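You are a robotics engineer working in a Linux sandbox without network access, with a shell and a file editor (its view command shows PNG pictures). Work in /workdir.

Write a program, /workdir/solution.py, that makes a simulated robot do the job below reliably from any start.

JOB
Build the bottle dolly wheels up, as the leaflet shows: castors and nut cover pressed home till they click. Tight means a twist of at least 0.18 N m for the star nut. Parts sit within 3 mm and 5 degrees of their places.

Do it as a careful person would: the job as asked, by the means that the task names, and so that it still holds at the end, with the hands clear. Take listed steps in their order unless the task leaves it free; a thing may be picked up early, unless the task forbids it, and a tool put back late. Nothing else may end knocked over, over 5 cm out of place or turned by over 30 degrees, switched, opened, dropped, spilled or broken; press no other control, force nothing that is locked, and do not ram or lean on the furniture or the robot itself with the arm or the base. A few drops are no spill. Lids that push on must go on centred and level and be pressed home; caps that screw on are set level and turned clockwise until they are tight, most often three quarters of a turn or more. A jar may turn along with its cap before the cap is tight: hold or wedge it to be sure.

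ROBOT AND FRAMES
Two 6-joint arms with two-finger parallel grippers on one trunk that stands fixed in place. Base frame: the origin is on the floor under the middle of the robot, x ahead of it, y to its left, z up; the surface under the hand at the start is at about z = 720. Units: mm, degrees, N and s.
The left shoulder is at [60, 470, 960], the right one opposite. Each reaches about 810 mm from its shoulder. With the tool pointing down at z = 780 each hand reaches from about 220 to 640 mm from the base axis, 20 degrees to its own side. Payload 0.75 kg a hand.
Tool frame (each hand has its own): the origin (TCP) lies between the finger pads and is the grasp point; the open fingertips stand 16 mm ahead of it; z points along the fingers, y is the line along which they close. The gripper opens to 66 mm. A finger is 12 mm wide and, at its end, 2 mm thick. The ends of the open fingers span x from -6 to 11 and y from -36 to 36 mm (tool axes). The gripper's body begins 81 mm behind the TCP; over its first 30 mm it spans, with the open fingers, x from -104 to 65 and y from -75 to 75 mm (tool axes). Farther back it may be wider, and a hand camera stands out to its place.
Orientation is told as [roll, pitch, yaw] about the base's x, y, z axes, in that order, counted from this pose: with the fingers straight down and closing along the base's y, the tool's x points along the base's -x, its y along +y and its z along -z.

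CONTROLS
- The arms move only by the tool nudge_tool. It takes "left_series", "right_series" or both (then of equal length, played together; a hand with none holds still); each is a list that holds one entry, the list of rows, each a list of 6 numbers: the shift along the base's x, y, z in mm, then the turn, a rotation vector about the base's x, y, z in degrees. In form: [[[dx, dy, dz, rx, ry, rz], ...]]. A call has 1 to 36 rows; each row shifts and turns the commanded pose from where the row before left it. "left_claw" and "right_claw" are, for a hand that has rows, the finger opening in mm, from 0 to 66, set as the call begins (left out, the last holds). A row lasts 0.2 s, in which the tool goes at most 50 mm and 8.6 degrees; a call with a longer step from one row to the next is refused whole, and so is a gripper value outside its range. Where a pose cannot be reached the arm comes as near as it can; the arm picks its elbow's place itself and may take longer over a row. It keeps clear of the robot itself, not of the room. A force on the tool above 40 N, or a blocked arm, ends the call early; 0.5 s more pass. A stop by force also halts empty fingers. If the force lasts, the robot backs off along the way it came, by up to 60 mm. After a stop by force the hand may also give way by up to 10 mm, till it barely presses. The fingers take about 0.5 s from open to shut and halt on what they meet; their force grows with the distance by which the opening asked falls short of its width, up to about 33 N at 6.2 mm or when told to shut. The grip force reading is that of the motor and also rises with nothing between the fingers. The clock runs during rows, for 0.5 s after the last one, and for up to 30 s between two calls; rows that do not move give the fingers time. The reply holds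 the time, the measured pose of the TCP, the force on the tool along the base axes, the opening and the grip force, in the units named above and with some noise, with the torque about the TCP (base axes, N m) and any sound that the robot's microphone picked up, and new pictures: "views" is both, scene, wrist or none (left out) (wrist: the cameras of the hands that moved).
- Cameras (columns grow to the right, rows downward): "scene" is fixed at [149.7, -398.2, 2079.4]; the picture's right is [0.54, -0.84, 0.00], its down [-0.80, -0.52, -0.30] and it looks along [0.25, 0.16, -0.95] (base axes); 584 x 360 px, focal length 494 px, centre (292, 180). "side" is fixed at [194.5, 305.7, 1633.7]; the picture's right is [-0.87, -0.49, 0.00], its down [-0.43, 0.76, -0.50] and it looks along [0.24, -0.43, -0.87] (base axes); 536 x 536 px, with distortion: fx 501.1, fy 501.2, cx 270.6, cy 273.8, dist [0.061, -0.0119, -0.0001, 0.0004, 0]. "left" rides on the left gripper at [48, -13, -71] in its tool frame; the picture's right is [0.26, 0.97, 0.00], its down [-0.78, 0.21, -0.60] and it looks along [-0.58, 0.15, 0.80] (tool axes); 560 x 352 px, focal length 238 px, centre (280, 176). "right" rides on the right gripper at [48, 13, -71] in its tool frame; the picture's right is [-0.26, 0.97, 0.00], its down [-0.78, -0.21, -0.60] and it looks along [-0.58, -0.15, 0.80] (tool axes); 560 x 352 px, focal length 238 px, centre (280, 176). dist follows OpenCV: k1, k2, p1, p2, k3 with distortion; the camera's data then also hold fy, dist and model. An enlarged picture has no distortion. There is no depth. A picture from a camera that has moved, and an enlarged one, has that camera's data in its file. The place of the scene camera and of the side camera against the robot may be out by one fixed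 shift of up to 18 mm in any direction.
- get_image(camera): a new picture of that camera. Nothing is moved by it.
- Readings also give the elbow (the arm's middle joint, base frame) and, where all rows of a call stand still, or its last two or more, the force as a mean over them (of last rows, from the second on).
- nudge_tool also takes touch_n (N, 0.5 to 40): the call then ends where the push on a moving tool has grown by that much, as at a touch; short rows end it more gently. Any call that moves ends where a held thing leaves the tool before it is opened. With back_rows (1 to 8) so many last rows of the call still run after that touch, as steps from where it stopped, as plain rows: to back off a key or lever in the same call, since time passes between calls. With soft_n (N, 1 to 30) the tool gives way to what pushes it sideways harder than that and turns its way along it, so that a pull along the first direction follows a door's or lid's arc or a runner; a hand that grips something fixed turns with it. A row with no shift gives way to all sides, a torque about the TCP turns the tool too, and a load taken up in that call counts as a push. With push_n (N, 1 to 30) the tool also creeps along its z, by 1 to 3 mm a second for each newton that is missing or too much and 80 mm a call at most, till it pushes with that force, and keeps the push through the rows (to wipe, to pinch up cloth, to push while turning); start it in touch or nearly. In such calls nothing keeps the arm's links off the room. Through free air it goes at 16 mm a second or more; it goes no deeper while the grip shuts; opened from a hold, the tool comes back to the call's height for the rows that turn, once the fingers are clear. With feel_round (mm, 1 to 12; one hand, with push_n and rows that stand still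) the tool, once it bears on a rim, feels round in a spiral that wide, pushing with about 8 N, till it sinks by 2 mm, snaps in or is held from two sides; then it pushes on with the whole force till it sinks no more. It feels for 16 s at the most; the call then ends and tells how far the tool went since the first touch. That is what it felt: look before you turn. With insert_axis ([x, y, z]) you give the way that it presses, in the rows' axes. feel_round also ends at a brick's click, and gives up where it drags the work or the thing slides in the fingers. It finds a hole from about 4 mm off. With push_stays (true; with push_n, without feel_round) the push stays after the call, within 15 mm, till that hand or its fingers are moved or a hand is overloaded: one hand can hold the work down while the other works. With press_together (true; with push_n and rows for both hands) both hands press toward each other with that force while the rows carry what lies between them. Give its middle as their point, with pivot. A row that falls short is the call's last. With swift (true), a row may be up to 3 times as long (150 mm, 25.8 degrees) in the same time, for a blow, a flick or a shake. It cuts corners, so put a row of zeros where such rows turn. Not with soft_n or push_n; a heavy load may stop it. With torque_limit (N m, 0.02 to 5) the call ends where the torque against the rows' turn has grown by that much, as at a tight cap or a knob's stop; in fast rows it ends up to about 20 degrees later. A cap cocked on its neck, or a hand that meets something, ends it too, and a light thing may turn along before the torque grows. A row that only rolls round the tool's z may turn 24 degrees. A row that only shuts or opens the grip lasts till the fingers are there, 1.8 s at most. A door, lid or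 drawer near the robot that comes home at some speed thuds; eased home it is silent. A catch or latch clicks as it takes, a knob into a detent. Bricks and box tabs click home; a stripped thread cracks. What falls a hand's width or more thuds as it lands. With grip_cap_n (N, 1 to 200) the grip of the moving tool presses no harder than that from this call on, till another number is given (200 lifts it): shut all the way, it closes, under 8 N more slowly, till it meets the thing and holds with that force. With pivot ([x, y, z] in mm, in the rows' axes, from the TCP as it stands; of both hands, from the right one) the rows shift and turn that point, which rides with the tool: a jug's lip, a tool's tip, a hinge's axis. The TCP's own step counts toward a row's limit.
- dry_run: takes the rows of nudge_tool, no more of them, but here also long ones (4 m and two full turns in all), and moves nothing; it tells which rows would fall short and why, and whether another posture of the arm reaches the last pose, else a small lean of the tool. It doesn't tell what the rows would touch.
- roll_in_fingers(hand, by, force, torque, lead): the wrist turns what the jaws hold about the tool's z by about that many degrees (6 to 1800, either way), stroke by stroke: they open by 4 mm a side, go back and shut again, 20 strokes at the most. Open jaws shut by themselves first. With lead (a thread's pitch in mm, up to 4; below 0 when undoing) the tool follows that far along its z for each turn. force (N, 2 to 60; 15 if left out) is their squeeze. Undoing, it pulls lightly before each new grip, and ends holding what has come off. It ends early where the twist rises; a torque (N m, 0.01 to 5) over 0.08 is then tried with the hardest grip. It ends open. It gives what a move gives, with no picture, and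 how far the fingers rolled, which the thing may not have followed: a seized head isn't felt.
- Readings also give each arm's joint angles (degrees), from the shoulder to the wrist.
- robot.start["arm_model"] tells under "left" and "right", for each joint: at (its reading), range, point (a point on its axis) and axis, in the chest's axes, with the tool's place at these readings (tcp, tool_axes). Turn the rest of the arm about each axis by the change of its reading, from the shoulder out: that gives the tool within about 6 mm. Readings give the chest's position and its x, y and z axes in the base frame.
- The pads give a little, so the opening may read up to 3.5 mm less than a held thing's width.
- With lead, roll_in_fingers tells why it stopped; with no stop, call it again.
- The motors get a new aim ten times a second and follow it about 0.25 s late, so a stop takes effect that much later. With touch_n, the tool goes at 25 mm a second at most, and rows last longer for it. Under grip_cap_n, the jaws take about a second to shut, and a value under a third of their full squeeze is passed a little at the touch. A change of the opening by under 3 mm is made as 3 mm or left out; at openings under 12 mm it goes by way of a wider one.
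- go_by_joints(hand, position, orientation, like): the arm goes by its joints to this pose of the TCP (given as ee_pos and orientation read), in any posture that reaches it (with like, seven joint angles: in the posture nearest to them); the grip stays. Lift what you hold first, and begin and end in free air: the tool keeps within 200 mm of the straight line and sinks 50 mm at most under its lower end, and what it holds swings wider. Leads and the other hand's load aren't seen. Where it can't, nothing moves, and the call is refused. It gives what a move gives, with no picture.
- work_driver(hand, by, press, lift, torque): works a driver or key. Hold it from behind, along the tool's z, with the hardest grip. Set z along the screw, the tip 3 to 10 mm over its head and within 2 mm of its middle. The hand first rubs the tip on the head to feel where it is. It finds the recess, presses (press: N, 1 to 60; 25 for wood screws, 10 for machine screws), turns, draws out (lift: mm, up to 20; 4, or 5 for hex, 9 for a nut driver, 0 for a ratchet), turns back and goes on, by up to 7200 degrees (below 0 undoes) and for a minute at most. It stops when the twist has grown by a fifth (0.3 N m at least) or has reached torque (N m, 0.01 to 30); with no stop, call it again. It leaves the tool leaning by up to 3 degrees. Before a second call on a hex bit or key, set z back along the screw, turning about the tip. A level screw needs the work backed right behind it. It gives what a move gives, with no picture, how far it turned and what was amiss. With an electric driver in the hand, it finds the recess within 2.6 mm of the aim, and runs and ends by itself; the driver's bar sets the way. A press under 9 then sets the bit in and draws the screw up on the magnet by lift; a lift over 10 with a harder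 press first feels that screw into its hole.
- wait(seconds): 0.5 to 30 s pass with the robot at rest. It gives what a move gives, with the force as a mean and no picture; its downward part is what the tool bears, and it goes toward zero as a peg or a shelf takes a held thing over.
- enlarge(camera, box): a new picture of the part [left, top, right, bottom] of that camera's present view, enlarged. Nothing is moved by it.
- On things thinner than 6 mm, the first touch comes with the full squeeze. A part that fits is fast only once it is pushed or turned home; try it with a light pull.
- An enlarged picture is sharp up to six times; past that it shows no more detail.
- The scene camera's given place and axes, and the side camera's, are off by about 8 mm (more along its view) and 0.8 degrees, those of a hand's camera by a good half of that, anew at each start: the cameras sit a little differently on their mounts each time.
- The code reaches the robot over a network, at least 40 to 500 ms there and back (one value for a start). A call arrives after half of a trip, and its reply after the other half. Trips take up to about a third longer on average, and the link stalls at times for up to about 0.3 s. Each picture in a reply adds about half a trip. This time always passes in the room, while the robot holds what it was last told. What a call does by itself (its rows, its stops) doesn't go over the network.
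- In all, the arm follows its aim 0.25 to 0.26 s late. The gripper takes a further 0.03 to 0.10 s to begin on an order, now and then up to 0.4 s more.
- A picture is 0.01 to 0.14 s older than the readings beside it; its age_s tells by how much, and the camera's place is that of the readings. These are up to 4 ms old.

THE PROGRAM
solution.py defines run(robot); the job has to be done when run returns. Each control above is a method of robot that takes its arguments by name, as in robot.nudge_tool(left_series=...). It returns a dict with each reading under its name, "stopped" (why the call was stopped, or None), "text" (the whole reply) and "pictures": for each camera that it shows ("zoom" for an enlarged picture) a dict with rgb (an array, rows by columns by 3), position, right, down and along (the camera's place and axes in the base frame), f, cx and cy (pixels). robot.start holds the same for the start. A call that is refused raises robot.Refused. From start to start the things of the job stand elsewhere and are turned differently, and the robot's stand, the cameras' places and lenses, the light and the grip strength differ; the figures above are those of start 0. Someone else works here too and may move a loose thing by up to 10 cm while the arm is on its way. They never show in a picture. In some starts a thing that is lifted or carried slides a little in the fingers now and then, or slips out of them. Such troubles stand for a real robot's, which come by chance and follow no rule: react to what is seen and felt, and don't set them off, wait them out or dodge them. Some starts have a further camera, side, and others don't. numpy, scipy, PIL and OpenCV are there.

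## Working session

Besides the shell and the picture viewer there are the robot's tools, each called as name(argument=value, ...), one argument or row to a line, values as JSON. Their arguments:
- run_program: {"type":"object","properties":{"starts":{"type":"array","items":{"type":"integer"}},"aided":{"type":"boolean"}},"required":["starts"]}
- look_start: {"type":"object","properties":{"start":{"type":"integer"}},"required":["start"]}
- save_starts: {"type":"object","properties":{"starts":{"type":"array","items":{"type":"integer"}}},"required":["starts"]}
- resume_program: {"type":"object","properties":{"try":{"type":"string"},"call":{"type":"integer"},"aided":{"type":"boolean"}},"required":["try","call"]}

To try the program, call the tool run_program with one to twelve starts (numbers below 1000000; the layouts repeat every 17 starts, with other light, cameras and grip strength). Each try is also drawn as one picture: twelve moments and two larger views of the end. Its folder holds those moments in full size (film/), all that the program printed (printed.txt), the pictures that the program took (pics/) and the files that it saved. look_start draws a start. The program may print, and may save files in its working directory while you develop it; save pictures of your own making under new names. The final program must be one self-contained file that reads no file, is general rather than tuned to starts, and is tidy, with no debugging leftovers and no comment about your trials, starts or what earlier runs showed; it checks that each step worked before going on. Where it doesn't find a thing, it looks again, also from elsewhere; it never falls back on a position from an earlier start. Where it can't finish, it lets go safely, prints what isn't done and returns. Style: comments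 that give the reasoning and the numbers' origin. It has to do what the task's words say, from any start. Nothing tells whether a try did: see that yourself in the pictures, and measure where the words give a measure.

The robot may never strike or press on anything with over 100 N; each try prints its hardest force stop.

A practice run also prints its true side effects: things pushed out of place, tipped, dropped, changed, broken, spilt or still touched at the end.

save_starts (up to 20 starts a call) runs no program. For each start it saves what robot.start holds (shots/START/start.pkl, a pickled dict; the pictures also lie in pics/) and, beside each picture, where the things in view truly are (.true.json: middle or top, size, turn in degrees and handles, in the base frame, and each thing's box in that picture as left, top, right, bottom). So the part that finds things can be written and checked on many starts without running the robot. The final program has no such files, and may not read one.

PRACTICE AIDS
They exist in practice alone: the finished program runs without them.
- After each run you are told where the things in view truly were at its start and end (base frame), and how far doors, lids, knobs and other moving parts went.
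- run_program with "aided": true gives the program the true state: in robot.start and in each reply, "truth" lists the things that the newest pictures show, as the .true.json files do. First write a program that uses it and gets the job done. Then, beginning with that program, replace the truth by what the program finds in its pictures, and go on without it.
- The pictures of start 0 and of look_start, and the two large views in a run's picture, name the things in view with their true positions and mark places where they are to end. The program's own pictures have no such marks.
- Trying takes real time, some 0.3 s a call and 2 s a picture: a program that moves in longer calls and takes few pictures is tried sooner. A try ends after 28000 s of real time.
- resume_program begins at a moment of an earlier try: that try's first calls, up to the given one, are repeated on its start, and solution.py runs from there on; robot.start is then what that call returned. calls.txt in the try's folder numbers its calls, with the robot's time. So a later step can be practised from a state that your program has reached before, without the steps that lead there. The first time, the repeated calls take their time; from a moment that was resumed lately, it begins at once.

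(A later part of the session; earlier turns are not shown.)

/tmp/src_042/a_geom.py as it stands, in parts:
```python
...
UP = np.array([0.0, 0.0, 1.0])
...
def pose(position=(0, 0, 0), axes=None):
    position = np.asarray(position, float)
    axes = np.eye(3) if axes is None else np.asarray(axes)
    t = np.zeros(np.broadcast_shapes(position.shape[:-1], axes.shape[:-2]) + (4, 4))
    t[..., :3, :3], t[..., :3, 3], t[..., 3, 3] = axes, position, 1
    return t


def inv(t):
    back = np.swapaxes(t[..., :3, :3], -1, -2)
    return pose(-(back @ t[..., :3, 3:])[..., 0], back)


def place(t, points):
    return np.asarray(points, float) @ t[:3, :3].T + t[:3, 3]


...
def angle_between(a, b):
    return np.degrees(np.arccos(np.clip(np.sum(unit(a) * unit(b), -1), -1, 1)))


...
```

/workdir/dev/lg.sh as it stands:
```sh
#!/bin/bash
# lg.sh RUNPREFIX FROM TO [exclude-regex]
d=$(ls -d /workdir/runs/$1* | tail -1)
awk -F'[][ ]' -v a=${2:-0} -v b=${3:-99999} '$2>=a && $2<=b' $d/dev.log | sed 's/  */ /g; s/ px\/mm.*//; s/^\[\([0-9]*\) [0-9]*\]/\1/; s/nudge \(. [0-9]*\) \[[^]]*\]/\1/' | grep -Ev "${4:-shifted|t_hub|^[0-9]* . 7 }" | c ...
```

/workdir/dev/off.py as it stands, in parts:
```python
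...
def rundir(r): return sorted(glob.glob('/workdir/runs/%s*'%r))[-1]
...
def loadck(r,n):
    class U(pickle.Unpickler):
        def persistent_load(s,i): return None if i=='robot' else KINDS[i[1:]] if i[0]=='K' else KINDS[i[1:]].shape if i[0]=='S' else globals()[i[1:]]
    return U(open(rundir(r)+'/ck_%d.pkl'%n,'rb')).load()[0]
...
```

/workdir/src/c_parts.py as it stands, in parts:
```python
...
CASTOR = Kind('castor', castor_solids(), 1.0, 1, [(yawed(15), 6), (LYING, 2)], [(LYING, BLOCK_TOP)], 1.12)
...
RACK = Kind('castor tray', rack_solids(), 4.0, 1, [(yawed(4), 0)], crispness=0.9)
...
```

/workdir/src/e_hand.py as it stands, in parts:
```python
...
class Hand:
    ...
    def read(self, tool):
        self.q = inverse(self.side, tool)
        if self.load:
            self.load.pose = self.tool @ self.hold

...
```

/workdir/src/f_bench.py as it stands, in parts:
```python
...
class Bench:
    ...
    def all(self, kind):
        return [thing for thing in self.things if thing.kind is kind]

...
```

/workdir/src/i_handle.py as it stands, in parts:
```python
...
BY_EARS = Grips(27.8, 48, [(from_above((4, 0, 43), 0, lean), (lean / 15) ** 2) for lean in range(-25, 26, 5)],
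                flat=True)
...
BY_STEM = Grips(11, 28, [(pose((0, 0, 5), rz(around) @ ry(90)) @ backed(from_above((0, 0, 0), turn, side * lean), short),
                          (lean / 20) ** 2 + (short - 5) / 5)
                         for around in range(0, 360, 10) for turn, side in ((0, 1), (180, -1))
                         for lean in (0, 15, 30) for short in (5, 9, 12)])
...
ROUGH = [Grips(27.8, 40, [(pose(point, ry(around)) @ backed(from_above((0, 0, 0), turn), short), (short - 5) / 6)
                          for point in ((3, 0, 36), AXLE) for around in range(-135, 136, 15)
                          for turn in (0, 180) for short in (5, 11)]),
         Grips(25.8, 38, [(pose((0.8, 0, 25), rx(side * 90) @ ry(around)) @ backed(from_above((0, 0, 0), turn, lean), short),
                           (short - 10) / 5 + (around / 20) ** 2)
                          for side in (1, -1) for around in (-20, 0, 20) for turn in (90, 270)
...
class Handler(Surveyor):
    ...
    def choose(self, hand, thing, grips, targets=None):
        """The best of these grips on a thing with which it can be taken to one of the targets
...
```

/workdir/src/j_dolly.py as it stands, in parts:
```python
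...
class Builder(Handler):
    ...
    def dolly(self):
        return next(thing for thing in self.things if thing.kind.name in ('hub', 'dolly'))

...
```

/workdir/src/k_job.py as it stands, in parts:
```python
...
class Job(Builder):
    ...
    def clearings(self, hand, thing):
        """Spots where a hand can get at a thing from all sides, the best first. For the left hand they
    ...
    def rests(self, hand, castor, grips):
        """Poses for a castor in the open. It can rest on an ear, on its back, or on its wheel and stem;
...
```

run_program(
  starts=[153,154,156,157,158,160,161,165,166,167,168,169],
  aided=false,
)

```text
start 153: the program ran to its end; ended at 1716 s after 801 calls; force stops 0; side effects: none; picture: runs/056_start153/film.png
truly, at the start (base frame, mm): dolly hub middle [528.0, -112.0, 745.0], turned -108.0 degrees; dolly arm middle [408.0, 231.0, 736.0], turned -97.0 degrees; dolly arm middle [464.0, 225.0, 736.0], turned -97.0 degrees; dolly arm middle [520.0, 218.0, 736.0], turned -97.0 degrees; dolly arm middle [575.0, 212.0, 736.0], turned -97.0 degrees; dolly arm middle [631.0, 205.0, 736.0], turned -97.0 degrees; clamp plate middle [430.0, -355.0, 731.0], turned -90.0 degrees; star nut middle [395.0, -455.0, 734.0], turned -90.0 degrees; nut cover middle [465.0, -455.0, 729.0], turned -90.0 degrees; castor middle [543.0, -333.0, 755.0], turned 0.0 degrees; castor middle [530.0, -545.0, 734.0], turned -107.0 degrees; castor middle [543.0, -457.0, 755.0], turned 0.0 degrees; castor middle [693.0, -314.0, 734.0], turned -131.0 degrees; castor middle [640.0, -463.0, 755.0], turned 155.0 degrees; first castor wheel middle [550.0, -333.0, 778.0], turned to -0.0 degrees (shut 0.0, open 360.0); third castor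 wheel middle [550.0, -457.0, 778.0], turned to 0.0 degrees (shut 0.0, open 360.0)
truly, at the end (base frame, mm): dolly hub middle [467.0, -82.0, 745.0], turned -145.0 degrees; dolly arm middle [518.0, -155.0, 733.0], turned -55.0 degrees; dolly arm middle [552.0, -57.0, 733.0], turned 17.0 degrees; dolly arm middle [469.0, 7.0, 733.0], turned 90.0 degrees; dolly arm middle [414.0, -153.0, 733.0], turned -126.0 degrees; dolly arm middle [384.0, -52.0, 733.0], turned 160.0 degrees; clamp plate middle [468.0, -82.0, 754.0], turned 45.0 degrees; star nut middle [467.0, -82.0, 772.0], turned 56.0 degrees; nut cover middle [467.0, -82.0, 783.0], turned 31.0 degrees; castor middle [384.0, -195.0, 759.0], turned -127.0 degrees; castor middle [335.0, -34.0, 759.0], turned 158.0 degrees; castor middle [602.0, -42.0, 759.0], turned 18.0 degrees; castor middle [469.0, 58.0, 759.0], turned 88.0 degrees; castor middle [548.0, -198.0, 759.0], turned -52.0 degrees
truly, parts that move: first castor wheel turns from 0 (shut) to 360 (open) degrees: -0 at the start, -0 to -0 on the way, 0 at the end; third castor wheel turns from 0 (shut) to 360 (open) degrees: 0 at the start, -0.2 to 0 on the way, -0.2 at the end; second castor wheel turns from 0 (shut) to 360 (open) degrees: 0 at the start, -0.6 to 0.1 on the way, 0.1 at the end; fourth castor wheel turns from 0 (shut) to 360 (open) degrees: -18.9 at the start, -18.9 to -18.9 on the way, -18.9 at the end; right pink door pivot pin slides from 0 (shut) to 8 (open) mm: -0 at the start, -0 to -0 on the way, -0 at the end; fifth castor wheel turns from 0 (shut) to 360 (open) degrees: -0 at the start, -0 to -0 on the way, -0 at the end
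The dolly is built.

start 154: the program ran to its end; ended at 1337 s after 783 calls; force stops 0; side effects: none; picture: runs/056_start154/film.png
truly, at the start (base frame, mm): dolly hub middle [400.0, -39.0, 745.0], turned 170.0 degrees; dolly arm middle [264.0, 284.0, 736.0], turned -105.0 degrees; dolly arm middle [318.0, 270.0, 736.0], turned -105.0 degrees; dolly arm middle [372.0, 255.0, 736.0], turned -105.0 degrees; dolly arm middle [426.0, 240.0, 736.0], turned -105.0 degrees; dolly arm middle [480.0, 226.0, 736.0], turned -105.0 degrees; clamp plate middle [254.0, -341.0, 731.0], turned -93.0 degrees; star nut middle [248.0, -438.0, 734.0], turned -86.0 degrees; nut cover middle [318.0, -434.0, 729.0], turned -86.0 degrees; castor middle [524.0, -253.0, 736.0], turned 48.0 degrees; castor middle [392.0, -369.0, 755.0], turned 4.0 degrees; castor middle [396.0, -431.0, 755.0], turned 4.0 degrees; castor middle [343.0, -324.0, 738.0], turned -170.0 degrees; castor middle [464.0, -395.0, 755.0], turned 4.0 degrees; third castor wheel middle [403.0, -430.0, 778.0], turned to -0.0 degrees (shut 0.0, open 360.0); second castor wheel middle [399.0, -368.0, 778.0], turned to -0.0 degrees (shut 0.0, open 360.0)
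truly, at the end (base frame, mm): dolly hub middle [368.0, -23.0, 745.0], turned 26.0 degrees; dolly arm middle [329.0, 57.0, 733.0], turned 116.0 degrees; dolly arm middle [280.0, -34.0, 733.0], turned -173.0 degrees; dolly arm middle [351.0, -110.0, 733.0], turned -101.0 degrees; dolly arm middle [432.0, 39.0, 733.0], turned 45.0 degrees; dolly arm middle [447.0, -65.0, 733.0], turned -28.0 degrees; clamp plate middle [368.0, -23.0, 754.0], turned -34.0 degrees; star nut middle [368.0, -23.0, 772.0], turned 134.0 degrees; nut cover middle [368.0, -23.0, 783.0], turned -61.0 degrees; castor middle [306.0, 103.0, 759.0], turned 116.0 degrees; castor middle [342.0, -161.0, 759.0], turned -102.0 degrees; castor middle [228.0, -41.0, 759.0], turned -174.0 degrees; castor middle [469.0, 76.0, 759.0], turned 44.0 degrees; castor middle [493.0, -89.0, 759.0], turned -27.0 degrees; cabinet top panel middle [284.0, -865.0, 740.0], turned -94.0 degrees; loose right pink cabinet door middle [642.0, 677.0, 855.0], turned 132.0 degrees
truly, parts that move: third castor wheel turns from 0 (shut) to 360 (open) degrees: -0 at the start, -0 to -0 on the way, -0 at the end; second castor wheel turns from 0 (shut) to 360 (open) degrees: -0 at the start, -0 to -0 on the way, -0 at the end; first castor wheel turns from 0 (shut) to 360 (open) degrees: 2.8 at the start, -5.3 to 2.8 on the way, -5.3 at the end; fourth castor wheel turns from 0 (shut) to 360 (open) degrees: 0 at the start, -0.3 to 3.1 on the way, 0.5 at the end; fifth castor wheel turns from 0 (shut) to 360 (open) degrees: -0 at the start, -0 to -0 on the way, -0 at the end
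The dolly is built.

start 156: the program ran to its end; ended at 1241 s after 783 calls; force stops 0; side effects: none; picture: runs/056_start156/film.png
truly, at the start (base frame, mm): dolly hub middle [405.0, -58.0, 745.0], turned 77.0 degrees; dolly arm middle [285.0, 234.0, 736.0], turned -86.0 degrees; dolly arm middle [341.0, 238.0, 736.0], turned -86.0 degrees; dolly arm middle [397.0, 242.0, 736.0], turned -86.0 degrees; dolly arm middle [452.0, 247.0, 736.0], turned -86.0 degrees; dolly arm middle [508.0, 251.0, 736.0], turned -86.0 degrees; clamp plate middle [309.0, -308.0, 731.0], turned -8.0 degrees; star nut middle [295.0, -405.0, 734.0], turned -90.0 degrees; nut cover middle [365.0, -405.0, 729.0], turned -90.0 degrees; castor middle [394.0, -324.0, 738.0], turned -34.0 degrees; castor middle [593.0, -304.0, 735.0], turned 114.0 degrees; castor middle [328.0, -495.0, 734.0], turned 141.0 degrees; castor middle [563.0, -226.0, 736.0], turned 137.0 degrees; castor middle [541.0, -418.0, 755.0], turned 154.0 degrees; first castor wheel middle [387.0, -347.0, 738.0], turned to 0.0 degrees (shut 0.0, open 360.0); castor tray middle [405.0, -345.0, 732.0], turned -90.0 degrees
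truly, at the end (base frame, mm): dolly hub middle [380.0, -30.0, 745.0], turned -164.0 degrees; dolly arm middle [469.0, -33.0, 733.0], turned -1.0 degrees; dolly arm middle [412.0, 53.0, 733.0], turned 69.0 degrees; dolly arm middle [311.0, 25.0, 733.0], turned 141.0 degrees; dolly arm middle [405.0, -116.0, 733.0], turned -73.0 degrees; dolly arm middle [307.0, -80.0, 733.0], turned -145.0 degrees; clamp plate middle [380.0, -30.0, 754.0], turned -69.0 degrees; star nut middle [380.0, -30.0, 772.0], turned -12.0 degrees; nut cover middle [380.0, -30.0, 783.0], turned -160.0 degrees; castor middle [271.0, 58.0, 759.0], turned 142.0 degrees; castor middle [420.0, -165.0, 759.0], turned -74.0 degrees; castor middle [521.0, -35.0, 759.0], turned -3.0 degrees; castor middle [430.0, 101.0, 759.0], turned 70.0 degrees; castor middle [264.0, -110.0, 759.0], turned -144.0 degrees; cabinet top panel middle [334.0, -865.0, 740.0], turned -94.0 degrees
truly, parts that move: first castor wheel turns from 0 (shut) to 360 (open) degrees: 0 at the start, -2.7 to 0 on the way, -2.1 at the end; third castor wheel turns from 0 (shut) to 360 (open) degrees: -4.2 at the start, -4.7 to -4.2 on the way, -4.7 at the end; fourth castor wheel turns from 0 (shut) to 360 (open) degrees: 3.1 at the start, 3.1 to 3.5 on the way, 3.5 at the end; second castor wheel turns from 0 (shut) to 360 (open) degrees: 23.4 at the start, 23.4 to 26.4 on the way, 26.4 at the end; fifth castor wheel turns from 0 (shut) to 360 (open) degrees: -0.4 at the start, -0.4 to 0.1 on the way, 0.1 at the end
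The dolly is built.

start 157: the program ran to its end; ended at 1210 s after 765 calls; force stops 0; side effects: none; picture: runs/056_start157/film.png
truly, at the start (base frame, mm): dolly hub middle [422.0, -16.0, 745.0], turned -73.0 degrees; dolly arm middle [308.0, 286.0, 736.0], turned -94.0 degrees; dolly arm middle [364.0, 282.0, 736.0], turned -94.0 degrees; dolly arm middle [420.0, 279.0, 736.0], turned -94.0 degrees; dolly arm middle [476.0, 275.0, 736.0], turned -94.0 degrees; dolly arm middle [532.0, 271.0, 736.0], turned -94.0 degrees; clamp plate middle [306.0, -299.0, 731.0], turned -126.0 degrees; star nut middle [293.0, -427.0, 734.0], turned -177.0 degrees; nut cover middle [350.0, -409.0, 729.0], turned -89.0 degrees; castor middle [538.0, -228.0, 742.0], turned 120.0 degrees; castor middle [426.0, -347.0, 755.0], turned 1.0 degrees; castor middle [528.0, -513.0, 735.0], turned -163.0 degrees; castor middle [525.0, -315.0, 753.0], turned -180.0 degrees; castor middle [563.0, -360.0, 736.0], turned -52.0 degrees; second castor wheel middle [433.0, -347.0, 778.0], turned to -0.0 degrees (shut 0.0, open 360.0); fourth castor wheel middle [513.0, -317.0, 773.0], turned to -0.0 degrees (shut 0.0, open 360.0)
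truly, at the end (base frame, mm): dolly hub middle [370.0, -5.0, 745.0], turned 119.0 degrees; dolly arm middle [407.0, 76.0, 733.0], turned 65.0 degrees; dolly arm middle [305.0, 55.0, 733.0], turned 137.0 degrees; dolly arm middle [292.0, -48.0, 733.0], turned -151.0 degrees; dolly arm middle [387.0, -92.0, 733.0], turned -79.0 degrees; dolly arm middle [458.0, -15.0, 733.0], turned -6.0 degrees; clamp plate middle [370.0, -5.0, 754.0], turned -122.0 degrees; star nut middle [370.0, -5.0, 772.0], turned -49.0 degrees; nut cover middle [370.0, -5.0, 783.0], turned -63.0 degrees; castor middle [267.0, 91.0, 759.0], turned 136.0 degrees; castor middle [247.0, -73.0, 759.0], turned -152.0 degrees; castor middle [429.0, 123.0, 759.0], turned 64.0 degrees; castor middle [397.0, -143.0, 759.0], turned -78.0 degrees; castor middle [510.0, -20.0, 759.0], turned -6.0 degrees; cabinet top panel middle [334.0, -865.0, 740.0], turned -94.0 degrees
truly, parts that move: second castor wheel turns from 0 (shut) to 360 (open) degrees: -0 at the start, -0.2 to -0 on the way, -0.2 at the end; fourth castor wheel turns from 0 (shut) to 360 (open) degrees: -0 at the start, -0.1 to 0.2 on the way, 0.2 at the end; third castor wheel turns from 0 (shut) to 360 (open) degrees: 2.9 at the start, 0.1 to 2.9 on the way, 0.1 at the end; first castor wheel turns from 0 (shut) to 360 (open) degrees: -6.5 at the start, -21.2 to -6.5 on the way, -20.8 at the end; fifth castor wheel turns from 0 (shut) to 360 (open) degrees: -28.4 at the start, -28.8 to -26 on the way, -27.7 at the end
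The dolly is built.

start 158: the program ran to its end; ended at 1130 s after 753 calls; force stops 0; side effects: none; picture: runs/056_start158/film.png
truly, at the start (base frame, mm): dolly hub middle [462.0, -37.0, 745.0], turned 20.0 degrees; dolly arm middle [341.0, 169.0, 736.0], turned -73.0 degrees; dolly arm middle [394.0, 185.0, 736.0], turned -73.0 degrees; dolly arm middle [448.0, 201.0, 736.0], turned -73.0 degrees; dolly arm middle [502.0, 217.0, 736.0], turned -73.0 degrees; dolly arm middle [555.0, 233.0, 736.0], turned -73.0 degrees; clamp plate middle [324.0, -252.0, 731.0], turned -98.0 degrees; star nut middle [258.0, -338.0, 734.0], turned 78.0 degrees; nut cover middle [345.0, -356.0, 729.0], turned -98.0 degrees; castor middle [439.0, -246.0, 755.0], turned -8.0 degrees; castor middle [584.0, -280.0, 734.0], turned -85.0 degrees; castor middle [421.0, -369.0, 755.0], turned -8.0 degrees; castor middle [504.0, -286.0, 755.0], turned -8.0 degrees; castor middle [523.0, -351.0, 755.0], turned 144.0 degrees; first castor wheel middle [446.0, -247.0, 778.0], turned to -0.0 degrees (shut 0.0, open 360.0); third castor wheel middle [428.0, -370.0, 778.0], turned to 0.0 degrees (shut 0.0, open 360.0)
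truly, at the end (base frame, mm): dolly hub middle [428.0, -53.0, 745.0], turned -170.0 degrees; dolly arm middle [364.0, 9.0, 733.0], turned 136.0 degrees; dolly arm middle [351.0, -96.0, 733.0], turned -151.0 degrees; dolly arm middle [466.0, 27.0, 733.0], turned 65.0 degrees; dolly arm middle [516.0, -65.0, 733.0], turned -7.0 degrees; dolly arm middle [444.0, -140.0, 733.0], turned -80.0 degrees; clamp plate middle [429.0, -53.0, 754.0], turned 12.0 degrees; star nut middle [428.0, -53.0, 772.0], turned -65.0 degrees; nut cover middle [428.0, -53.0, 783.0], turned -67.0 degrees; castor middle [453.0, -192.0, 759.0], turned -80.0 degrees; castor middle [488.0, 74.0, 759.0], turned 62.0 degrees; castor middle [568.0, -72.0, 759.0], turned -6.0 degrees; castor middle [327.0, 45.0, 759.0], turned 134.0 degrees; castor middle [306.0, -122.0, 759.0], turned -152.0 degrees; cabinet top panel middle [334.0, -865.0, 740.0], turned -94.0 degrees
truly, parts that move: first castor wheel turns from 0 (shut) to 360 (open) degrees: -0 at the start, -0.1 to -0 on the way, -0 at the end; third castor wheel turns from 0 (shut) to 360 (open) degrees: 0 at the start, 0 to 0 on the way, 0 at the end; fourth castor wheel turns from 0 (shut) to 360 (open) degrees: 0 at the start, 0 to 0 on the way, -0 at the end; fifth castor wheel turns from 0 (shut) to 360 (open) degrees: -0 at the start, -0 to 0.2 on the way, 0.1 at the end; second castor wheel turns from 0 (shut) to 360 (open) degrees: 5.6 at the start, 5.6 to 6.1 on the way, 6.1 at the end
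The dolly is built.

start 160: the program ran to its end; ended at 1091 s after 720 calls; force stops 0; side effects: none; picture: runs/056_start160/film.png
truly, at the start (base frame, mm): dolly hub middle [511.0, -76.0, 745.0], turned -126.0 degrees; dolly arm middle [368.0, 194.0, 736.0], turned -80.0 degrees; dolly arm middle [423.0, 204.0, 736.0], turned -80.0 degrees; dolly arm middle [479.0, 213.0, 736.0], turned -80.0 degrees; dolly arm middle [534.0, 222.0, 736.0], turned -80.0 degrees; dolly arm middle [589.0, 232.0, 736.0], turned -80.0 degrees; clamp plate middle [367.0, -290.0, 731.0], turned -87.0 degrees; star nut middle [336.0, -392.0, 734.0], turned -87.0 degrees; nut cover middle [406.0, -388.0, 729.0], turned -87.0 degrees; castor middle [478.0, -263.0, 755.0], turned 3.0 degrees; castor middle [481.0, -325.0, 755.0], turned 3.0 degrees; castor middle [491.0, -511.0, 734.0], turned 79.0 degrees; castor middle [550.0, -291.0, 755.0], turned 3.0 degrees; castor middle [553.0, -353.0, 755.0], turned 3.0 degrees; second castor wheel middle [489.0, -325.0, 778.0], turned to -0.0 degrees (shut 0.0, open 360.0); first castor wheel middle [486.0, -263.0, 778.0], turned to 0.0 degrees (shut 0.0, open 360.0)
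truly, at the end (base frame, mm): dolly hub middle [399.0, -58.0, 745.0], turned 115.0 degrees; dolly arm middle [411.0, -146.0, 733.0], turned -82.0 degrees; dolly arm middle [319.0, -96.0, 733.0], turned -155.0 degrees; dolly arm middle [441.0, 20.0, 733.0], turned 62.0 degrees; dolly arm middle [487.0, -74.0, 733.0], turned -10.0 degrees; dolly arm middle [338.0, 6.0, 733.0], turned 134.0 degrees; clamp plate middle [399.0, -59.0, 754.0], turned 7.0 degrees; star nut middle [399.0, -58.0, 772.0], turned 137.0 degrees; nut cover middle [399.0, -58.0, 783.0], turned -25.0 degrees; castor middle [272.0, -118.0, 759.0], turned -157.0 degrees; castor middle [302.0, 43.0, 759.0], turned 132.0 degrees; castor middle [466.0, 66.0, 759.0], turned 60.0 degrees; castor middle [419.0, -197.0, 759.0], turned -80.0 degrees; castor middle [538.0, -83.0, 759.0], turned -9.0 degrees; cabinet top panel middle [384.0, -865.0, 740.0], turned -94.0 degrees
truly, parts that move: second castor wheel turns from 0 (shut) to 360 (open) degrees: -0 at the start, -0 to -0 on the way, 0 at the end; first castor wheel turns from 0 (shut) to 360 (open) degrees: 0 at the start, 0 to 0 on the way, -0 at the end; third castor wheel turns from 0 (shut) to 360 (open) degrees: 0 at the start, -0.5 to 0 on the way, -0.4 at the end; fourth castor wheel turns from 0 (shut) to 360 (open) degrees: 0 at the start, 0 to 0 on the way, 0 at the end; fifth castor wheel turns from 0 (shut) to 360 (open) degrees: 0 at the start, 0 to 0 on the way, 0 at the end
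The dolly is built.

start 161: the program ran to its end; ended at 1190 s after 655 calls; force stops 0; side effects: none; picture: runs/056_start161/film.png
truly, at the start (base frame, mm): dolly hub middle [383.0, -90.0, 745.0], turned 98.0 degrees; dolly arm middle [333.0, 319.0, 736.0], turned -108.0 degrees; dolly arm middle [386.0, 302.0, 736.0], turned -108.0 degrees; dolly arm middle [439.0, 285.0, 736.0], turned -108.0 degrees; dolly arm middle [493.0, 268.0, 736.0], turned -108.0 degrees; dolly arm middle [546.0, 251.0, 736.0], turned -108.0 degrees; clamp plate middle [332.0, -311.0, 731.0], turned -91.0 degrees; star nut middle [296.0, -411.0, 734.0], turned -91.0 degrees; nut cover middle [394.0, -424.0, 729.0], turned 103.0 degrees; castor middle [445.0, -290.0, 755.0], turned -1.0 degrees; castor middle [445.0, -352.0, 755.0], turned -1.0 degrees; castor middle [444.0, -414.0, 755.0], turned -1.0 degrees; castor middle [544.0, -273.0, 755.0], turned -176.0 degrees; castor middle [514.0, -384.0, 755.0], turned -1.0 degrees; first castor wheel middle [453.0, -290.0, 778.0], turned to 0.0 degrees (shut 0.0, open 360.0); second castor wheel middle [452.0, -352.0, 778.0], turned to 0.0 degrees (shut 0.0, open 360.0)
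truly, at the end (base frame, mm): dolly hub middle [366.0, -9.0, 745.0], turned -17.0 degrees; dolly arm middle [295.0, -63.0, 733.0], turned -143.0 degrees; dolly arm middle [396.0, -93.0, 733.0], turned -71.0 degrees; dolly arm middle [455.0, -8.0, 733.0], turned 0.0 degrees; dolly arm middle [391.0, 76.0, 733.0], turned 74.0 degrees; dolly arm middle [293.0, 41.0, 733.0], turned 146.0 degrees; clamp plate middle [366.0, -9.0, 754.0], turned -28.0 degrees; star nut middle [366.0, -9.0, 772.0], turned 85.0 degrees; nut cover middle [366.0, -9.0, 783.0], turned -134.0 degrees; castor middle [413.0, -142.0, 759.0], turned -70.0 degrees; castor middle [250.0, 70.0, 759.0], turned 145.0 degrees; castor middle [507.0, -8.0, 759.0], turned 2.0 degrees; castor middle [405.0, 126.0, 759.0], turned 73.0 degrees; castor middle [254.0, -94.0, 759.0], turned -144.0 degrees; cabinet top panel middle [334.0, -865.0, 740.0], turned -94.0 degrees
truly, parts that move: first castor wheel turns from 0 (shut) to 360 (open) degrees: 0 at the start, 0 to 0 on the way, 0 at the end; second castor wheel turns from 0 (shut) to 360 (open) degrees: 0 at the start, 0 to 0 on the way, -0 at the end; third castor wheel turns from 0 (shut) to 360 (open) degrees: 0 at the start, 0 to 0 on the way, 0 at the end; fourth castor wheel turns from 0 (shut) to 360 (open) degrees: 0.3 at the start, 0.3 to 37.6 on the way, 37.6 at the end; fifth castor wheel turns from 0 (shut) to 360 (open) degrees: -0 at the start, -0 to -0 on the way, -0 at the end
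The dolly is built.

start 165: the program ran to its end; ended at 1042 s after 678 calls; force stops 0; side effects: none; picture: runs/056_start165/film.png
truly, at the start (base frame, mm): dolly hub middle [290.0, -71.0, 745.0], turned -131.0 degrees; dolly arm middle [229.0, 232.0, 736.0], turned -106.0 degrees; dolly arm middle [282.0, 217.0, 736.0], turned -106.0 degrees; dolly arm middle [336.0, 201.0, 736.0], turned -106.0 degrees; dolly arm middle [390.0, 185.0, 736.0], turned -106.0 degrees; dolly arm middle [444.0, 170.0, 736.0], turned -106.0 degrees; clamp plate middle [234.0, -345.0, 731.0], turned -3.0 degrees; star nut middle [195.0, -455.0, 734.0], turned -90.0 degrees; nut cover middle [271.0, -430.0, 729.0], turned -60.0 degrees; castor middle [343.0, -333.0, 755.0], turned 0.0 degrees; castor middle [477.0, -456.0, 737.0], turned 157.0 degrees; castor middle [343.0, -457.0, 755.0], turned 0.0 degrees; castor middle [451.0, -307.0, 745.0], turned -50.0 degrees; castor middle [413.0, -426.0, 755.0], turned 0.0 degrees; first castor wheel middle [350.0, -333.0, 778.0], turned to -0.0 degrees (shut 0.0, open 360.0); third castor wheel middle [350.0, -457.0, 778.0], turned to -0.0 degrees (shut 0.0, open 360.0)
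truly, at the end (base frame, mm): dolly hub middle [361.0, -83.0, 745.0], turned 48.0 degrees; dolly arm middle [397.0, -2.0, 733.0], turned 66.0 degrees; dolly arm middle [294.0, -25.0, 733.0], turned 140.0 degrees; dolly arm middle [285.0, -129.0, 733.0], turned -148.0 degrees; dolly arm middle [449.0, -93.0, 733.0], turned -7.0 degrees; dolly arm middle [380.0, -170.0, 733.0], turned -77.0 degrees; clamp plate middle [360.0, -83.0, 754.0], turned 6.0 degrees; star nut middle [361.0, -83.0, 772.0], turned 35.0 degrees; nut cover middle [361.0, -83.0, 783.0], turned -21.0 degrees; castor middle [255.0, 9.0, 759.0], turned 139.0 degrees; castor middle [418.0, 45.0, 759.0], turned 65.0 degrees; castor middle [240.0, -156.0, 759.0], turned -150.0 degrees; castor middle [449.0, -307.0, 745.0], turned -51.0 degrees; castor middle [392.0, -221.0, 759.0], turned -77.0 degrees; loose right pink cabinet door middle [592.0, 627.0, 855.0], turned 132.0 degrees; castor tray middle [303.0, -396.0, 732.0], turned -90.0 degrees
truly, parts that move: first castor wheel turns from 0 (shut) to 360 (open) degrees: -0 at the start, -0.1 to -0 on the way, -0.1 at the end; third castor wheel turns from 0 (shut) to 360 (open) degrees: -0 at the start, -0 to 0.4 on the way, 0.4 at the end; fifth castor wheel turns from 0 (shut) to 360 (open) degrees: -0 at the start, -0 to -0 on the way, 0 at the end; fourth castor wheel turns from 0 (shut) to 360 (open) degrees: -5.3 at the start, -5.3 to -4.4 on the way, -4.4 at the end; second castor wheel turns from 0 (shut) to 360 (open) degrees: -11.2 at the start, -12.6 to -11.2 on the way, -12.1 at the end
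Cannot finish: no castor can be gripped as it lies
Not fitted: 1 x castor

start 166: the program ran to its end; ended at 1197 s after 723 calls; force stops 0; side effects: none; picture: runs/056_start166/film.png
truly, at the start (base frame, mm): dolly hub middle [432.0, -49.0, 745.0], turned 16.0 degrees; dolly arm middle [334.0, 228.0, 736.0], turned -82.0 degrees; dolly arm middle [389.0, 236.0, 736.0], turned -82.0 degrees; dolly arm middle [445.0, 245.0, 736.0], turned -82.0 degrees; dolly arm middle [500.0, 253.0, 736.0], turned -82.0 degrees; dolly arm middle [555.0, 261.0, 736.0], turned -82.0 degrees; clamp plate middle [327.0, -295.0, 731.0], turned -96.0 degrees; star nut middle [281.0, -391.0, 734.0], turned -96.0 degrees; nut cover middle [376.0, -421.0, 729.0], turned -105.0 degrees; castor middle [441.0, -286.0, 755.0], turned -6.0 degrees; castor middle [541.0, -206.0, 734.0], turned -155.0 degrees; castor middle [428.0, -409.0, 755.0], turned -6.0 degrees; castor middle [579.0, -327.0, 734.0], turned 33.0 degrees; castor middle [625.0, -407.0, 735.0], turned 80.0 degrees; third castor wheel middle [435.0, -410.0, 778.0], turned to -0.0 degrees (shut 0.0, open 360.0); first castor wheel middle [448.0, -287.0, 778.0], turned to -0.0 degrees (shut 0.0, open 360.0)
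truly, at the end (base frame, mm): dolly hub middle [374.0, -43.0, 745.0], turned -165.0 degrees; dolly arm middle [306.0, 14.0, 733.0], turned 139.0 degrees; dolly arm middle [407.0, 40.0, 733.0], turned 68.0 degrees; dolly arm middle [299.0, -90.0, 733.0], turned -148.0 degrees; dolly arm middle [397.0, -128.0, 733.0], turned -74.0 degrees; dolly arm middle [463.0, -47.0, 733.0], turned -2.0 degrees; clamp plate middle [374.0, -43.0, 754.0], turned 22.0 degrees; star nut middle [374.0, -43.0, 772.0], turned 21.0 degrees; nut cover middle [374.0, -43.0, 783.0], turned -88.0 degrees; castor middle [411.0, -178.0, 759.0], turned -73.0 degrees; castor middle [515.0, -49.0, 759.0], turned -3.0 degrees; castor middle [255.0, -118.0, 759.0], turned -147.0 degrees; castor middle [267.0, 48.0, 759.0], turned 140.0 degrees; castor middle [426.0, 88.0, 759.0], turned 67.0 degrees; cabinet top panel middle [334.0, -865.0, 740.0], turned -94.0 degrees
truly, parts that move: third castor wheel turns from 0 (shut) to 360 (open) degrees: -0 at the start, -0 to -0 on the way, 0 at the end; first castor wheel turns from 0 (shut) to 360 (open) degrees: -0 at the start, -0.2 to -0 on the way, -0.2 at the end; second castor wheel turns from 0 (shut) to 360 (open) degrees: 0 at the start, 0 to 0.4 on the way, 0.4 at the end; fifth castor wheel turns from 0 (shut) to 360 (open) degrees: 41.4 at the start, 41.4 to 42.2 on the way, 41.4 at the end; fourth castor wheel turns from 0 (shut) to 360 (open) degrees: -6.8 at the start, -6.8 to -6.8 on the way, -6.8 at the end
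The dolly is built.

start 167: the program ran to its end; ended at 1409 s after 848 calls; force stops 0; side effects: none; picture: runs/056_start167/film.png
truly, at the start (base frame, mm): dolly hub middle [434.0, 57.0, 745.0], turned 112.0 degrees; dolly arm middle [340.0, 331.0, 736.0], turned -95.0 degrees; dolly arm middle [395.0, 326.0, 736.0], turned -95.0 degrees; dolly arm middle [451.0, 321.0, 736.0], turned -95.0 degrees; dolly arm middle [507.0, 316.0, 736.0], turned -95.0 degrees; dolly arm middle [563.0, 311.0, 736.0], turned -95.0 degrees; clamp plate middle [379.0, -236.0, 731.0], turned -91.0 degrees; star nut middle [343.0, -336.0, 734.0], turned -91.0 degrees; nut cover middle [430.0, -352.0, 729.0], turned 141.0 degrees; castor middle [492.0, -216.0, 755.0], turned -1.0 degrees; castor middle [491.0, -278.0, 755.0], turned -1.0 degrees; castor middle [490.0, -340.0, 755.0], turned -1.0 degrees; castor middle [562.0, -248.0, 755.0], turned -1.0 degrees; castor middle [561.0, -310.0, 755.0], turned -1.0 degrees; first castor wheel middle [500.0, -216.0, 778.0], turned to 0.0 degrees (shut 0.0, open 360.0); second castor wheel middle [499.0, -278.0, 778.0], turned to 0.0 degrees (shut 0.0, open 360.0)
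truly, at the end (base frame, mm): dolly hub middle [389.0, -6.0, 745.0], turned 62.0 degrees; dolly arm middle [429.0, -86.0, 733.0], turned -63.0 degrees; dolly arm middle [325.0, -68.0, 733.0], turned -136.0 degrees; dolly arm middle [404.0, 81.0, 733.0], turned 80.0 degrees; dolly arm middle [476.0, 6.0, 733.0], turned 8.0 degrees; dolly arm middle [309.0, 34.0, 733.0], turned 154.0 degrees; clamp plate middle [389.0, -7.0, 754.0], turned 81.0 degrees; star nut middle [389.0, -6.0, 772.0], turned 125.0 degrees; nut cover middle [389.0, -6.0, 783.0], turned -81.0 degrees; castor middle [452.0, -132.0, 759.0], turned -65.0 degrees; castor middle [263.0, 57.0, 759.0], turned 152.0 degrees; castor middle [412.0, 132.0, 759.0], turned 81.0 degrees; castor middle [528.0, 13.0, 759.0], turned 8.0 degrees; castor middle [287.0, -104.0, 759.0], turned -138.0 degrees; cabinet top panel middle [384.0, -815.0, 740.0], turned -94.0 degrees
truly, parts that move: first castor wheel turns from 0 (shut) to 360 (open) degrees: 0 at the start, 0 to 0 on the way, -0 at the end; second castor wheel turns from 0 (shut) to 360 (open) degrees: 0 at the start, 0 to 0.1 on the way, 0.1 at the end; fourth castor wheel turns from 0 (shut) to 360 (open) degrees: 0 at the start, 0 to 0 on the way, 0 at the end; third castor wheel turns from 0 (shut) to 360 (open) degrees: -0 at the start, -0 to -0 on the way, 0 at the end; fifth castor wheel turns from 0 (shut) to 360 (open) degrees: -0 at the start, -0 to -0 on the way, -0 at the end
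The dolly is built.

start 168: the program ran to its end; ended at 2174 s after 1260 calls; force stops 0; side effects: none; picture: runs/056_start168/film.png
truly, at the start (base frame, mm): dolly hub middle [389.0, -139.0, 745.0], turned -81.0 degrees; dolly arm middle [339.0, 114.0, 736.0], turned -76.0 degrees; dolly arm middle [394.0, 127.0, 736.0], turned -76.0 degrees; dolly arm middle [448.0, 141.0, 736.0], turned -76.0 degrees; dolly arm middle [503.0, 154.0, 736.0], turned -76.0 degrees; dolly arm middle [557.0, 167.0, 736.0], turned -76.0 degrees; clamp plate middle [376.0, -374.0, 731.0], turned -98.0 degrees; star nut middle [328.0, -468.0, 734.0], turned -98.0 degrees; nut cover middle [396.0, -491.0, 729.0], turned -99.0 degrees; castor middle [490.0, -367.0, 755.0], turned -8.0 degrees; castor middle [482.0, -428.0, 755.0], turned -8.0 degrees; castor middle [474.0, -490.0, 755.0], turned -8.0 degrees; castor middle [556.0, -407.0, 755.0], turned -8.0 degrees; castor middle [599.0, -528.0, 742.0], turned -85.0 degrees; second castor wheel middle [489.0, -429.0, 778.0], turned to 0.0 degrees (shut 0.0, open 360.0); third castor wheel middle [481.0, -491.0, 778.0], turned to -0.0 degrees (shut 0.0, open 360.0)
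truly, at the end (base frame, mm): dolly hub middle [387.0, 6.0, 745.0], turned 153.0 degrees; dolly arm middle [300.0, 19.0, 733.0], turned 172.0 degrees; dolly arm middle [450.0, -57.0, 733.0], turned -46.0 degrees; dolly arm middle [466.0, 46.0, 733.0], turned 27.0 degrees; dolly arm middle [348.0, -74.0, 733.0], turned -116.0 degrees; dolly arm middle [374.0, 94.0, 733.0], turned 98.0 degrees; clamp plate middle [387.0, 6.0, 754.0], turned -45.0 degrees; star nut middle [387.0, 6.0, 772.0], turned 63.0 degrees; nut cover middle [387.0, 6.0, 783.0], turned -144.0 degrees; castor middle [326.0, -121.0, 759.0], turned -114.0 degrees; castor middle [486.0, -95.0, 759.0], turned -46.0 degrees; castor middle [367.0, 145.0, 759.0], turned 98.0 degrees; castor middle [248.0, 25.0, 759.0], turned 172.0 degrees; castor middle [513.0, 69.0, 759.0], turned 26.0 degrees; castor tray middle [436.0, -425.0, 732.0], turned -97.0 degrees
truly, parts that move: second castor wheel turns from 0 (shut) to 360 (open) degrees: 0 at the start, -0.1 to 0 on the way, -0.1 at the end; third castor wheel turns from 0 (shut) to 360 (open) degrees: -0 at the start, -217.5 to 74.2 on the way, -202.7 at the end; first castor wheel turns from 0 (shut) to 360 (open) degrees: 0 at the start, 0 to 0.1 on the way, 0 at the end; fourth castor wheel turns from 0 (shut) to 360 (open) degrees: 0 at the start, -0.2 to 0 on the way, -0.2 at the end; right pink door pivot pin slides from 0 (shut) to 8 (open) mm: -0 at the start, -0 to -0 on the way, -0 at the end; fifth castor wheel turns from 0 (shut) to 360 (open) degrees: 0.6 at the start, -473.8 to 20.1 on the way, -461.4 at the end
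The dolly is built.

start 169: the program ran to its end; ended at 1560 s after 1000 calls; force stops 0; side effects: none; picture: runs/056_start169/film.png
truly, at the start (base frame, mm): dolly hub middle [559.0, -48.0, 745.0], turned 155.0 degrees; dolly arm middle [388.0, 227.0, 736.0], turned -91.0 degrees; dolly arm middle [444.0, 226.0, 736.0], turned -91.0 degrees; dolly arm middle [500.0, 225.0, 736.0], turned -91.0 degrees; dolly arm middle [556.0, 223.0, 736.0], turned -91.0 degrees; dolly arm middle [612.0, 222.0, 736.0], turned -91.0 degrees; clamp plate middle [453.0, -313.0, 731.0], turned 94.0 degrees; star nut middle [395.0, -423.0, 734.0], turned -90.0 degrees; nut cover middle [495.0, -416.0, 729.0], turned 82.0 degrees; castor middle [368.0, -361.0, 739.0], turned -20.0 degrees; castor middle [542.0, -362.0, 755.0], turned 0.0 degrees; castor middle [542.0, -424.0, 755.0], turned 0.0 degrees; castor middle [674.0, -306.0, 740.0], turned -59.0 degrees; castor middle [612.0, -393.0, 755.0], turned 0.0 degrees; first castor wheel middle [367.0, -384.0, 739.0], turned to 1.3 degrees (shut 0.0, open 360.0); second castor wheel middle [549.0, -362.0, 778.0], turned to -0.0 degrees (shut 0.0, open 360.0)
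truly, at the end (base frame, mm): dolly hub middle [464.0, -71.0, 745.0], turned -146.0 degrees; dolly arm middle [514.0, -144.0, 733.0], turned -56.0 degrees; dolly arm middle [465.0, 17.0, 733.0], turned 90.0 degrees; dolly arm middle [380.0, -42.0, 733.0], turned 161.0 degrees; dolly arm middle [549.0, -47.0, 733.0], turned 16.0 degrees; dolly arm middle [408.0, -141.0, 733.0], turned -129.0 degrees; clamp plate middle [463.0, -72.0, 754.0], turned -113.0 degrees; star nut middle [464.0, -71.0, 772.0], turned -136.0 degrees; nut cover middle [464.0, -71.0, 783.0], turned -121.0 degrees; castor middle [331.0, -25.0, 759.0], turned 160.0 degrees; castor middle [376.0, -181.0, 759.0], turned -130.0 degrees; castor middle [543.0, -187.0, 759.0], turned -56.0 degrees; castor middle [466.0, 69.0, 759.0], turned 89.0 degrees; castor middle [599.0, -33.0, 759.0], turned 18.0 degrees; cabinet top panel middle [434.0, -865.0, 740.0], turned -94.0 degrees
truly, parts that move: first castor wheel turns from 0 (shut) to 360 (open) degrees: 1.3 at the start, 1.3 to 3.4 on the way, 3.4 at the end; second castor wheel turns from 0 (shut) to 360 (open) degrees: -0 at the start, -42.9 to -0 on the way, -42.9 at the end; fourth castor wheel turns from 0 (shut) to 360 (open) degrees: -14.8 at the start, -17.5 to -14.8 on the way, -17.5 at the end; third castor wheel turns from 0 (shut) to 360 (open) degrees: -0 at the start, -0.1 to -0 on the way, -0.1 at the end; fifth castor wheel turns from 0 (shut) to 360 (open) degrees: 0 at the start, -0.2 to 0 on the way, -0.2 at the end
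The dolly is built.
```

```bash
cd /workdir; for d in runs/056_*; do echo "== $d"; grep -h "SETBACK\|CRASH" $d/dev.log | sed 's/^\[\([0-9]*\) [0-9]*\] */\1 /; s/SETBACK //' | cut -c1-70 | tr '\n' ';' | cut -c1-900; echo; done
```

```text
== runs/056_start153
323 the left hand finds no grip on the arm;

== runs/056_start154
274 the left hand finds no grip on the arm;

== runs/056_start156

== runs/056_start157
621 the right hand finds no grip on the castor;

== runs/056_start158
142 lost track of the arm;224 the left hand has no free way;224 the left hand has no free way;237 the arm was not where it had been;

== runs/056_start160

== runs/056_start161
465 the right hand finds no grip on the castor;588 the right hand finds no grip on the castor;615 no castor can be gripped as it lies;

== runs/056_start165
258 the left hand finds no grip on the arm;615 the right hand finds no grip on the castor;677 no castor can be gripped as it lies;677 no castor can be gripped as it lies;677 no castor can be gripped as it lies;677 no castor can be gripped as it lies;677 no castor can be gripped as it lies;677 no castor can be gripped as it lies;677 no castor can be gripped as it lies;677 no castor can be gripped as it lies;677 no castor can be gripped as it lies;677 no castor can be gripped as it lies;

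== runs/056_start166
307 the fingers did not get hold of the clamp plate;

== runs/056_start167
291 the arm would not go onto its seat;794 the right hand finds no grip on the castor;

== runs/056_start168
388 the left hand finds no grip on the arm;805 the dolly was not where it had been;1002 the castor would not go onto its seat;1124 the castor would not go onto its seat;

== runs/056_start169
379 the left hand finds no grip on the arm;803 the castor does not click;
```

```bash
cd /workdir; W=150 dev/lg.sh 056_start165 640 680 | grep -v 'TEXT stops\|lined up' | head -70; ls runs/056_start165/ck_*
```

```text
640 r 1 {'right_claw': 0.0} -> [384.7, -429.3, 763.9] F [2.2, -0.4, 3.3] M [0.07, -0.03, 0.02] w 9.1 
641 r 8 -> [385.9, -429.5, 803.3] F [-0.7, 0.8, -3.0] M [-0.01, -0.07, 0.07] w 9.1 
642 fit#309 castor e0.00 w0.00 c0.00 s0.00 [ 8.5 0. 36. ] yaw 0.0 tilt 0.0
642 fit#310 castor e0.00 w0.00 c0.00 s0.00 [ 8.5 0. 36. ] yaw 0.0 tilt 0.0
642 > hand_over right
643 r 18 -> [412.5, -71.8, 815.9] F [-2.0, -2.5, 2.4] M [-0.03, 0.04, 0.02] w 9.1 
644 l 20 {'left_claw': 48.0} -> [417.7, 28.6, 842.6] F [-3.6, 2.9, 1.8] M [-0.02, -0.06, -0.1] w 47.8 
645 fit#311 castor e0.72 w0.68 c0.93 s1.00 [420.4 -42.1 820.4] yaw 141.0 tilt 65.3
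646 l 3 {'left_claw': 48.0} -> [420.4, 17.0, 837.9] F [-4.5, 3.3, 1.3] M [0.01, -0.09, -0.11] w 47.8 
647 fit#312 castor e0.73 w0.67 c0.81 s1.00 [420.4 -42. 820.1] yaw 140.7 tilt 65.4
648 l 8 -> [418.6, 8.4, 833.2] F [-4.2, 3.4, 1.8] M [0.02, -0.05, -0.12] w 47.8 
649 l 8 -> [419.5, 6.7, 836.4] F [-4.0, 3.2, 1.9] M [0.01, -0.01, -0.08] w 47.8 
650 l 8 -> [414.9, -38.0, 815.0] F [-5.0, 3.6, 1.9] M [-0.04, -0.03, -0.08] w 47.8 
651 l 1 {'left_claw': 0.0} -> [415.3, -38.3, 814.9] F [-2.7, 3.9, 3.0] M [-0.02, 0.02, -0.13] w 26.9 
651 > let_go right
652 r 2 -> [413.1, -70.9, 815.3] F [0.5, 0.2, -0.3] M [-0.02, -0.08, 0.03] w 9.4 
653 r 1 {'right_claw': 25.1} -> [413.6, -71.7, 815.7] F [0.9, 1.3, -0.8] M [0.02, 0.08, 0.0] w 25.4 
654 r 6 -> [380.8, -82.0, 840.5] F [1.6, 3.3, -3.1] M [0.08, 0.09, 0.08] w 25.4 
655 r 26 -> [260.7, -636.0, 1059.3] F [2.2, -1.2, -0.1] M [-0.05, -0.02, -0.02] w 25.4 
655 > take_aim left castor
656 l 16 -> [382.2, 40.8, 816.1] F [0.9, -1.2, 1.2] M [0.04, 0.08, -0.03] w 26.9 
657 fit#313 castor e0.72 w0.72 c0.85 s0.81 [390. 49.8 814.2] yaw 64.9 tilt 0.4
658 fit#314 t_dolly3 e0.86 w0.84 c1.00 s0.06 [351.3 -91.2 760.8] yaw -151.1 tilt 0.1
658 fit#315 t_arm e0.75 w0.73 c1.00 s0.53 [406.3 -0.1 733.9] yaw 65.0 tilt 0.1
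658 mis [-40.78 -2.43 48.84 -0.26 0.34 -0.09]
659 l 2 -> [422.5, 45.4, 811.9] F [-6.4, 7.1, 0.0] M [-0.08, -0.02, 0.08] w 26.9 
660 l 8 -> [421.0, 41.4, 794.2] F [0.1, -0.9, 0.4] M [0.03, 0.06, -0.01] w 26.9 
661 l 8 -> [420.8, 46.1, 789.0] F [-1.4, 0.2, 0.7] M [0.07, 0.0, 0.05] w 26.9 
662 l 8 -> [421.9, 45.1, 790.7] F [-0.4, -0.1, 1.2] M [0.1, 0.0, 0.02] w 26.9 
663 fit#316 castor e0.74 w0.72 c0.89 s0.80 [430.3 53.1 789.3] yaw 64.6 tilt 0.6
664 fit#317 t_dolly e0.95 w0.92 c1.00 s0.03 [351. -92.5 760.9] yaw -151.0 tilt 0.0
664 fit#318 t_arm e0.83 w0.80 c1.00 s0.35 [405.8 -1.3 733.9] yaw 65.2 tilt 0.0
664 mis [ 0.22 1.84 23.96 -0.6 0.08 -0.52]
665 l 8 -> [420.3, 42.4, 791.1] F [-0.3, 1.0, 2.0] M [0.03, 0.06, 0.04] w 26.9 
666 l 8 -> [420.7, 43.3, 791.5] F [-0.5, 0.4, 1.5] M [0.03, 0.05, 0.07] w 26.9 
667 fit#319 castor e0.74 w0.73 c0.87 s0.80 [429.2 51.5 790. ] yaw 65.0 tilt 0.3
668 fit#320 t_dolly e0.96 w0.95 c1.00 s0.03 [351.1 -92.2 760.8] yaw -151.0 tilt 0.0
668 fit#321 t_arm e0.84 w0.82 c1.00 s0.34 [405.9 -1. 733.8] yaw 65.1 tilt 0.0
668 mis [-0.9 0.09 24.66 -0.29 -0.04 -0.06]
670 fit#322 castor e0.75 w0.73 c0.93 s0.80 [430. 51.2 776.5] yaw 65.1 tilt 0.4
671 fit#323 t_dolly e0.97 w0.97 c1.00 s0.02 [351.4 -92. 760.7] yaw -151.0 tilt 0.0
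671 fit#324 t_arm e0.84 w0.84 c1.00 s0.30 [406.2 -0.7 733.7] yaw 65.2 tilt 0.0
671 mis [-0.2 -0.64 11.21 -0.41 -0.18 -0.12]
671 ENTER castor [-0.5 0. ] True [-0.2 -0.64 11.21 -0.41 -0.18 -0.12]
671 > bear_on left castor
672 l 6 -> [419.0, 45.3, 770.6] F [-0.6, 1.0, 7.4] M [-0.27, -0.17, 0.04] w 26.9 
673 l 5 -> [419.2, 44.8, 769.9] F [0.0, 0.8, 20.4] M [0.01, 0.02, 0.03] w 26.9 
674 TEXT heard: snap
674 l 4 -> [419.3, 45.2, 768.9] F [-6.3, 6.0, 25.2] M [-0.25, -0.55, -0.01] w 26.9 
674 > let_go left
676 l 1 {'left_claw': 42.9} -> [419.5, 44.1, 769.7] F [3.5, -3.9, 0.2] M [-0.01, 0.05, -0.01] w 42.9 
677 STEP add castor 4 198s cpu 12s
677 CHECKPOINT add castor 4 677
677 SETBACK no castor can be gripped as it lies
677 SETBACK no castor can be gripped as it lies
677 SETBACK no castor can be gripped as it lies
677 SETBACK no castor can be gripped as it lies
677 SETBACK no castor can be gripped as it lies
677 SETBACK no castor can be gripped as it lies
677 SETBACK no castor can be gripped as it lies
677 SETBACK no castor can be gripped as it lies
677 SETBACK no castor can be gripped as it lies
677 SETBACK no castor can be gripped as it lies
677 > withdraw left
678 l 23 -> [262.3, 640.1, 1059.3] F [2.1, 1.3, 2.0] M [0.02, -0.01, 0.04] w 42.9 
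678 > withdraw right
678 END cpu 92
runs/056_start165/ck_105.pkl
runs/056_start165/ck_139.pkl
runs/056_start165/ck_171.pkl
runs/056_start165/ck_217.pkl
runs/056_start165/ck_255.pkl
runs/056_start165/ck_27.pkl
runs/056_start165/ck_310.pkl
runs/056_start165/ck_343.pkl
runs/056_start165/ck_472.pkl
runs/056_start165/ck_500.pkl
runs/056_start165/ck_53.pkl
runs/056_start165/ck_533.pkl
runs/056_start165/ck_563.pkl
runs/056_start165/ck_612.pkl
runs/056_start165/ck_677.pkl
runs/056_start165/ck_73.pkl
runs/056_start165/ck_99.pkl
```

```bash
cd /workdir; cat > /tmp/t.py <<'E'
exec(open('/workdir/dev/off.py').read())
for r,n in (('056_start165',677),('056_start161',None)):
    if n is None:
        cks=sorted(int(f.split('_')[-1][:-4]) for f in glob.glob(rundir(r)+'/ck_*.pkl')); print(cks); n=[c for c in cks if c<=615][-1]
    b=loadck(r,n)
    for c in b.all(CASTOR):
        print(r,n,'castor',c.centre,'tilt',c.tilt,'axle tilt',angle_between(c.pose[:3,1],UP),'stray',c.stray,'failed',len(c.failed),'lowest',place(c.pose,c.shape.hull)[:,2].min(), 'in rack',place(inv(b.all(RACK)[0].pose),c.centre),'wall',b.wall[:3,3], 'dolly',b.dolly.centre)
        for hand in (b.right,):
            for name,g in [('ears',BY_EARS),('stem',BY_STEM)]+[('rough%d'%i,g) for i,g in enumerate(ROUGH)]:
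                a=b.choose(hand,c,g); t=b.choose(hand,c,g,b.rests(hand,c,g)); t2=b.choose(hand,c,g,b.rests(hand,c,None))
                print(name,a and (round(a[0],2),(c.pose@a[1])[:3,2].round(2)),t and round(t[0],2),t2 and round(t2[0],2))
        print(b.clearings(b.right,c)[:3])
E
python3 /tmp/t.py
```

```text
056_start165 677 castor [ 459.79 -315.72  738.67] tilt 63.1542779399634 axle tilt 63.313408480737 stray False failed 0 lowest 723.5774682921052 in rack [151.22  78.35  17.84] wall [ 516.15 -336.39  720.02] dolly [354.42 -86.49 760.72]
ears None None None
stem None None None
rough0 None None None
rough1 None None None
rough2 None None None
[array([ 379.5 , -392.98,  744.87]), array([ 380.12, -347.98,  744.88]), array([ 378.88, -437.98,  744.85])]
[27, 49, 70, 97, 103, 130, 158, 191, 223, 265, 309, 432, 461, 494, 541, 585, 615, 654]
056_start161 615 castor [ 608.32 -319.42  741.57] tilt 94.60751108624456 axle tilt 89.04955641410378 stray False failed 0 lowest 721.1402431794406 in rack [206.41  33.09  17.51] wall [ 573.71 -291.7   719.96] dolly [355.64 -21.98 759.58]
ears None None None
stem None None None
rough0 None None None
rough1 None None None
rough2 None None None
[array([ 351.81, -351.71,  728.17]), array([ 351.95, -306.71,  728.16]), array([ 351.67, -396.71,  728.18])]
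```

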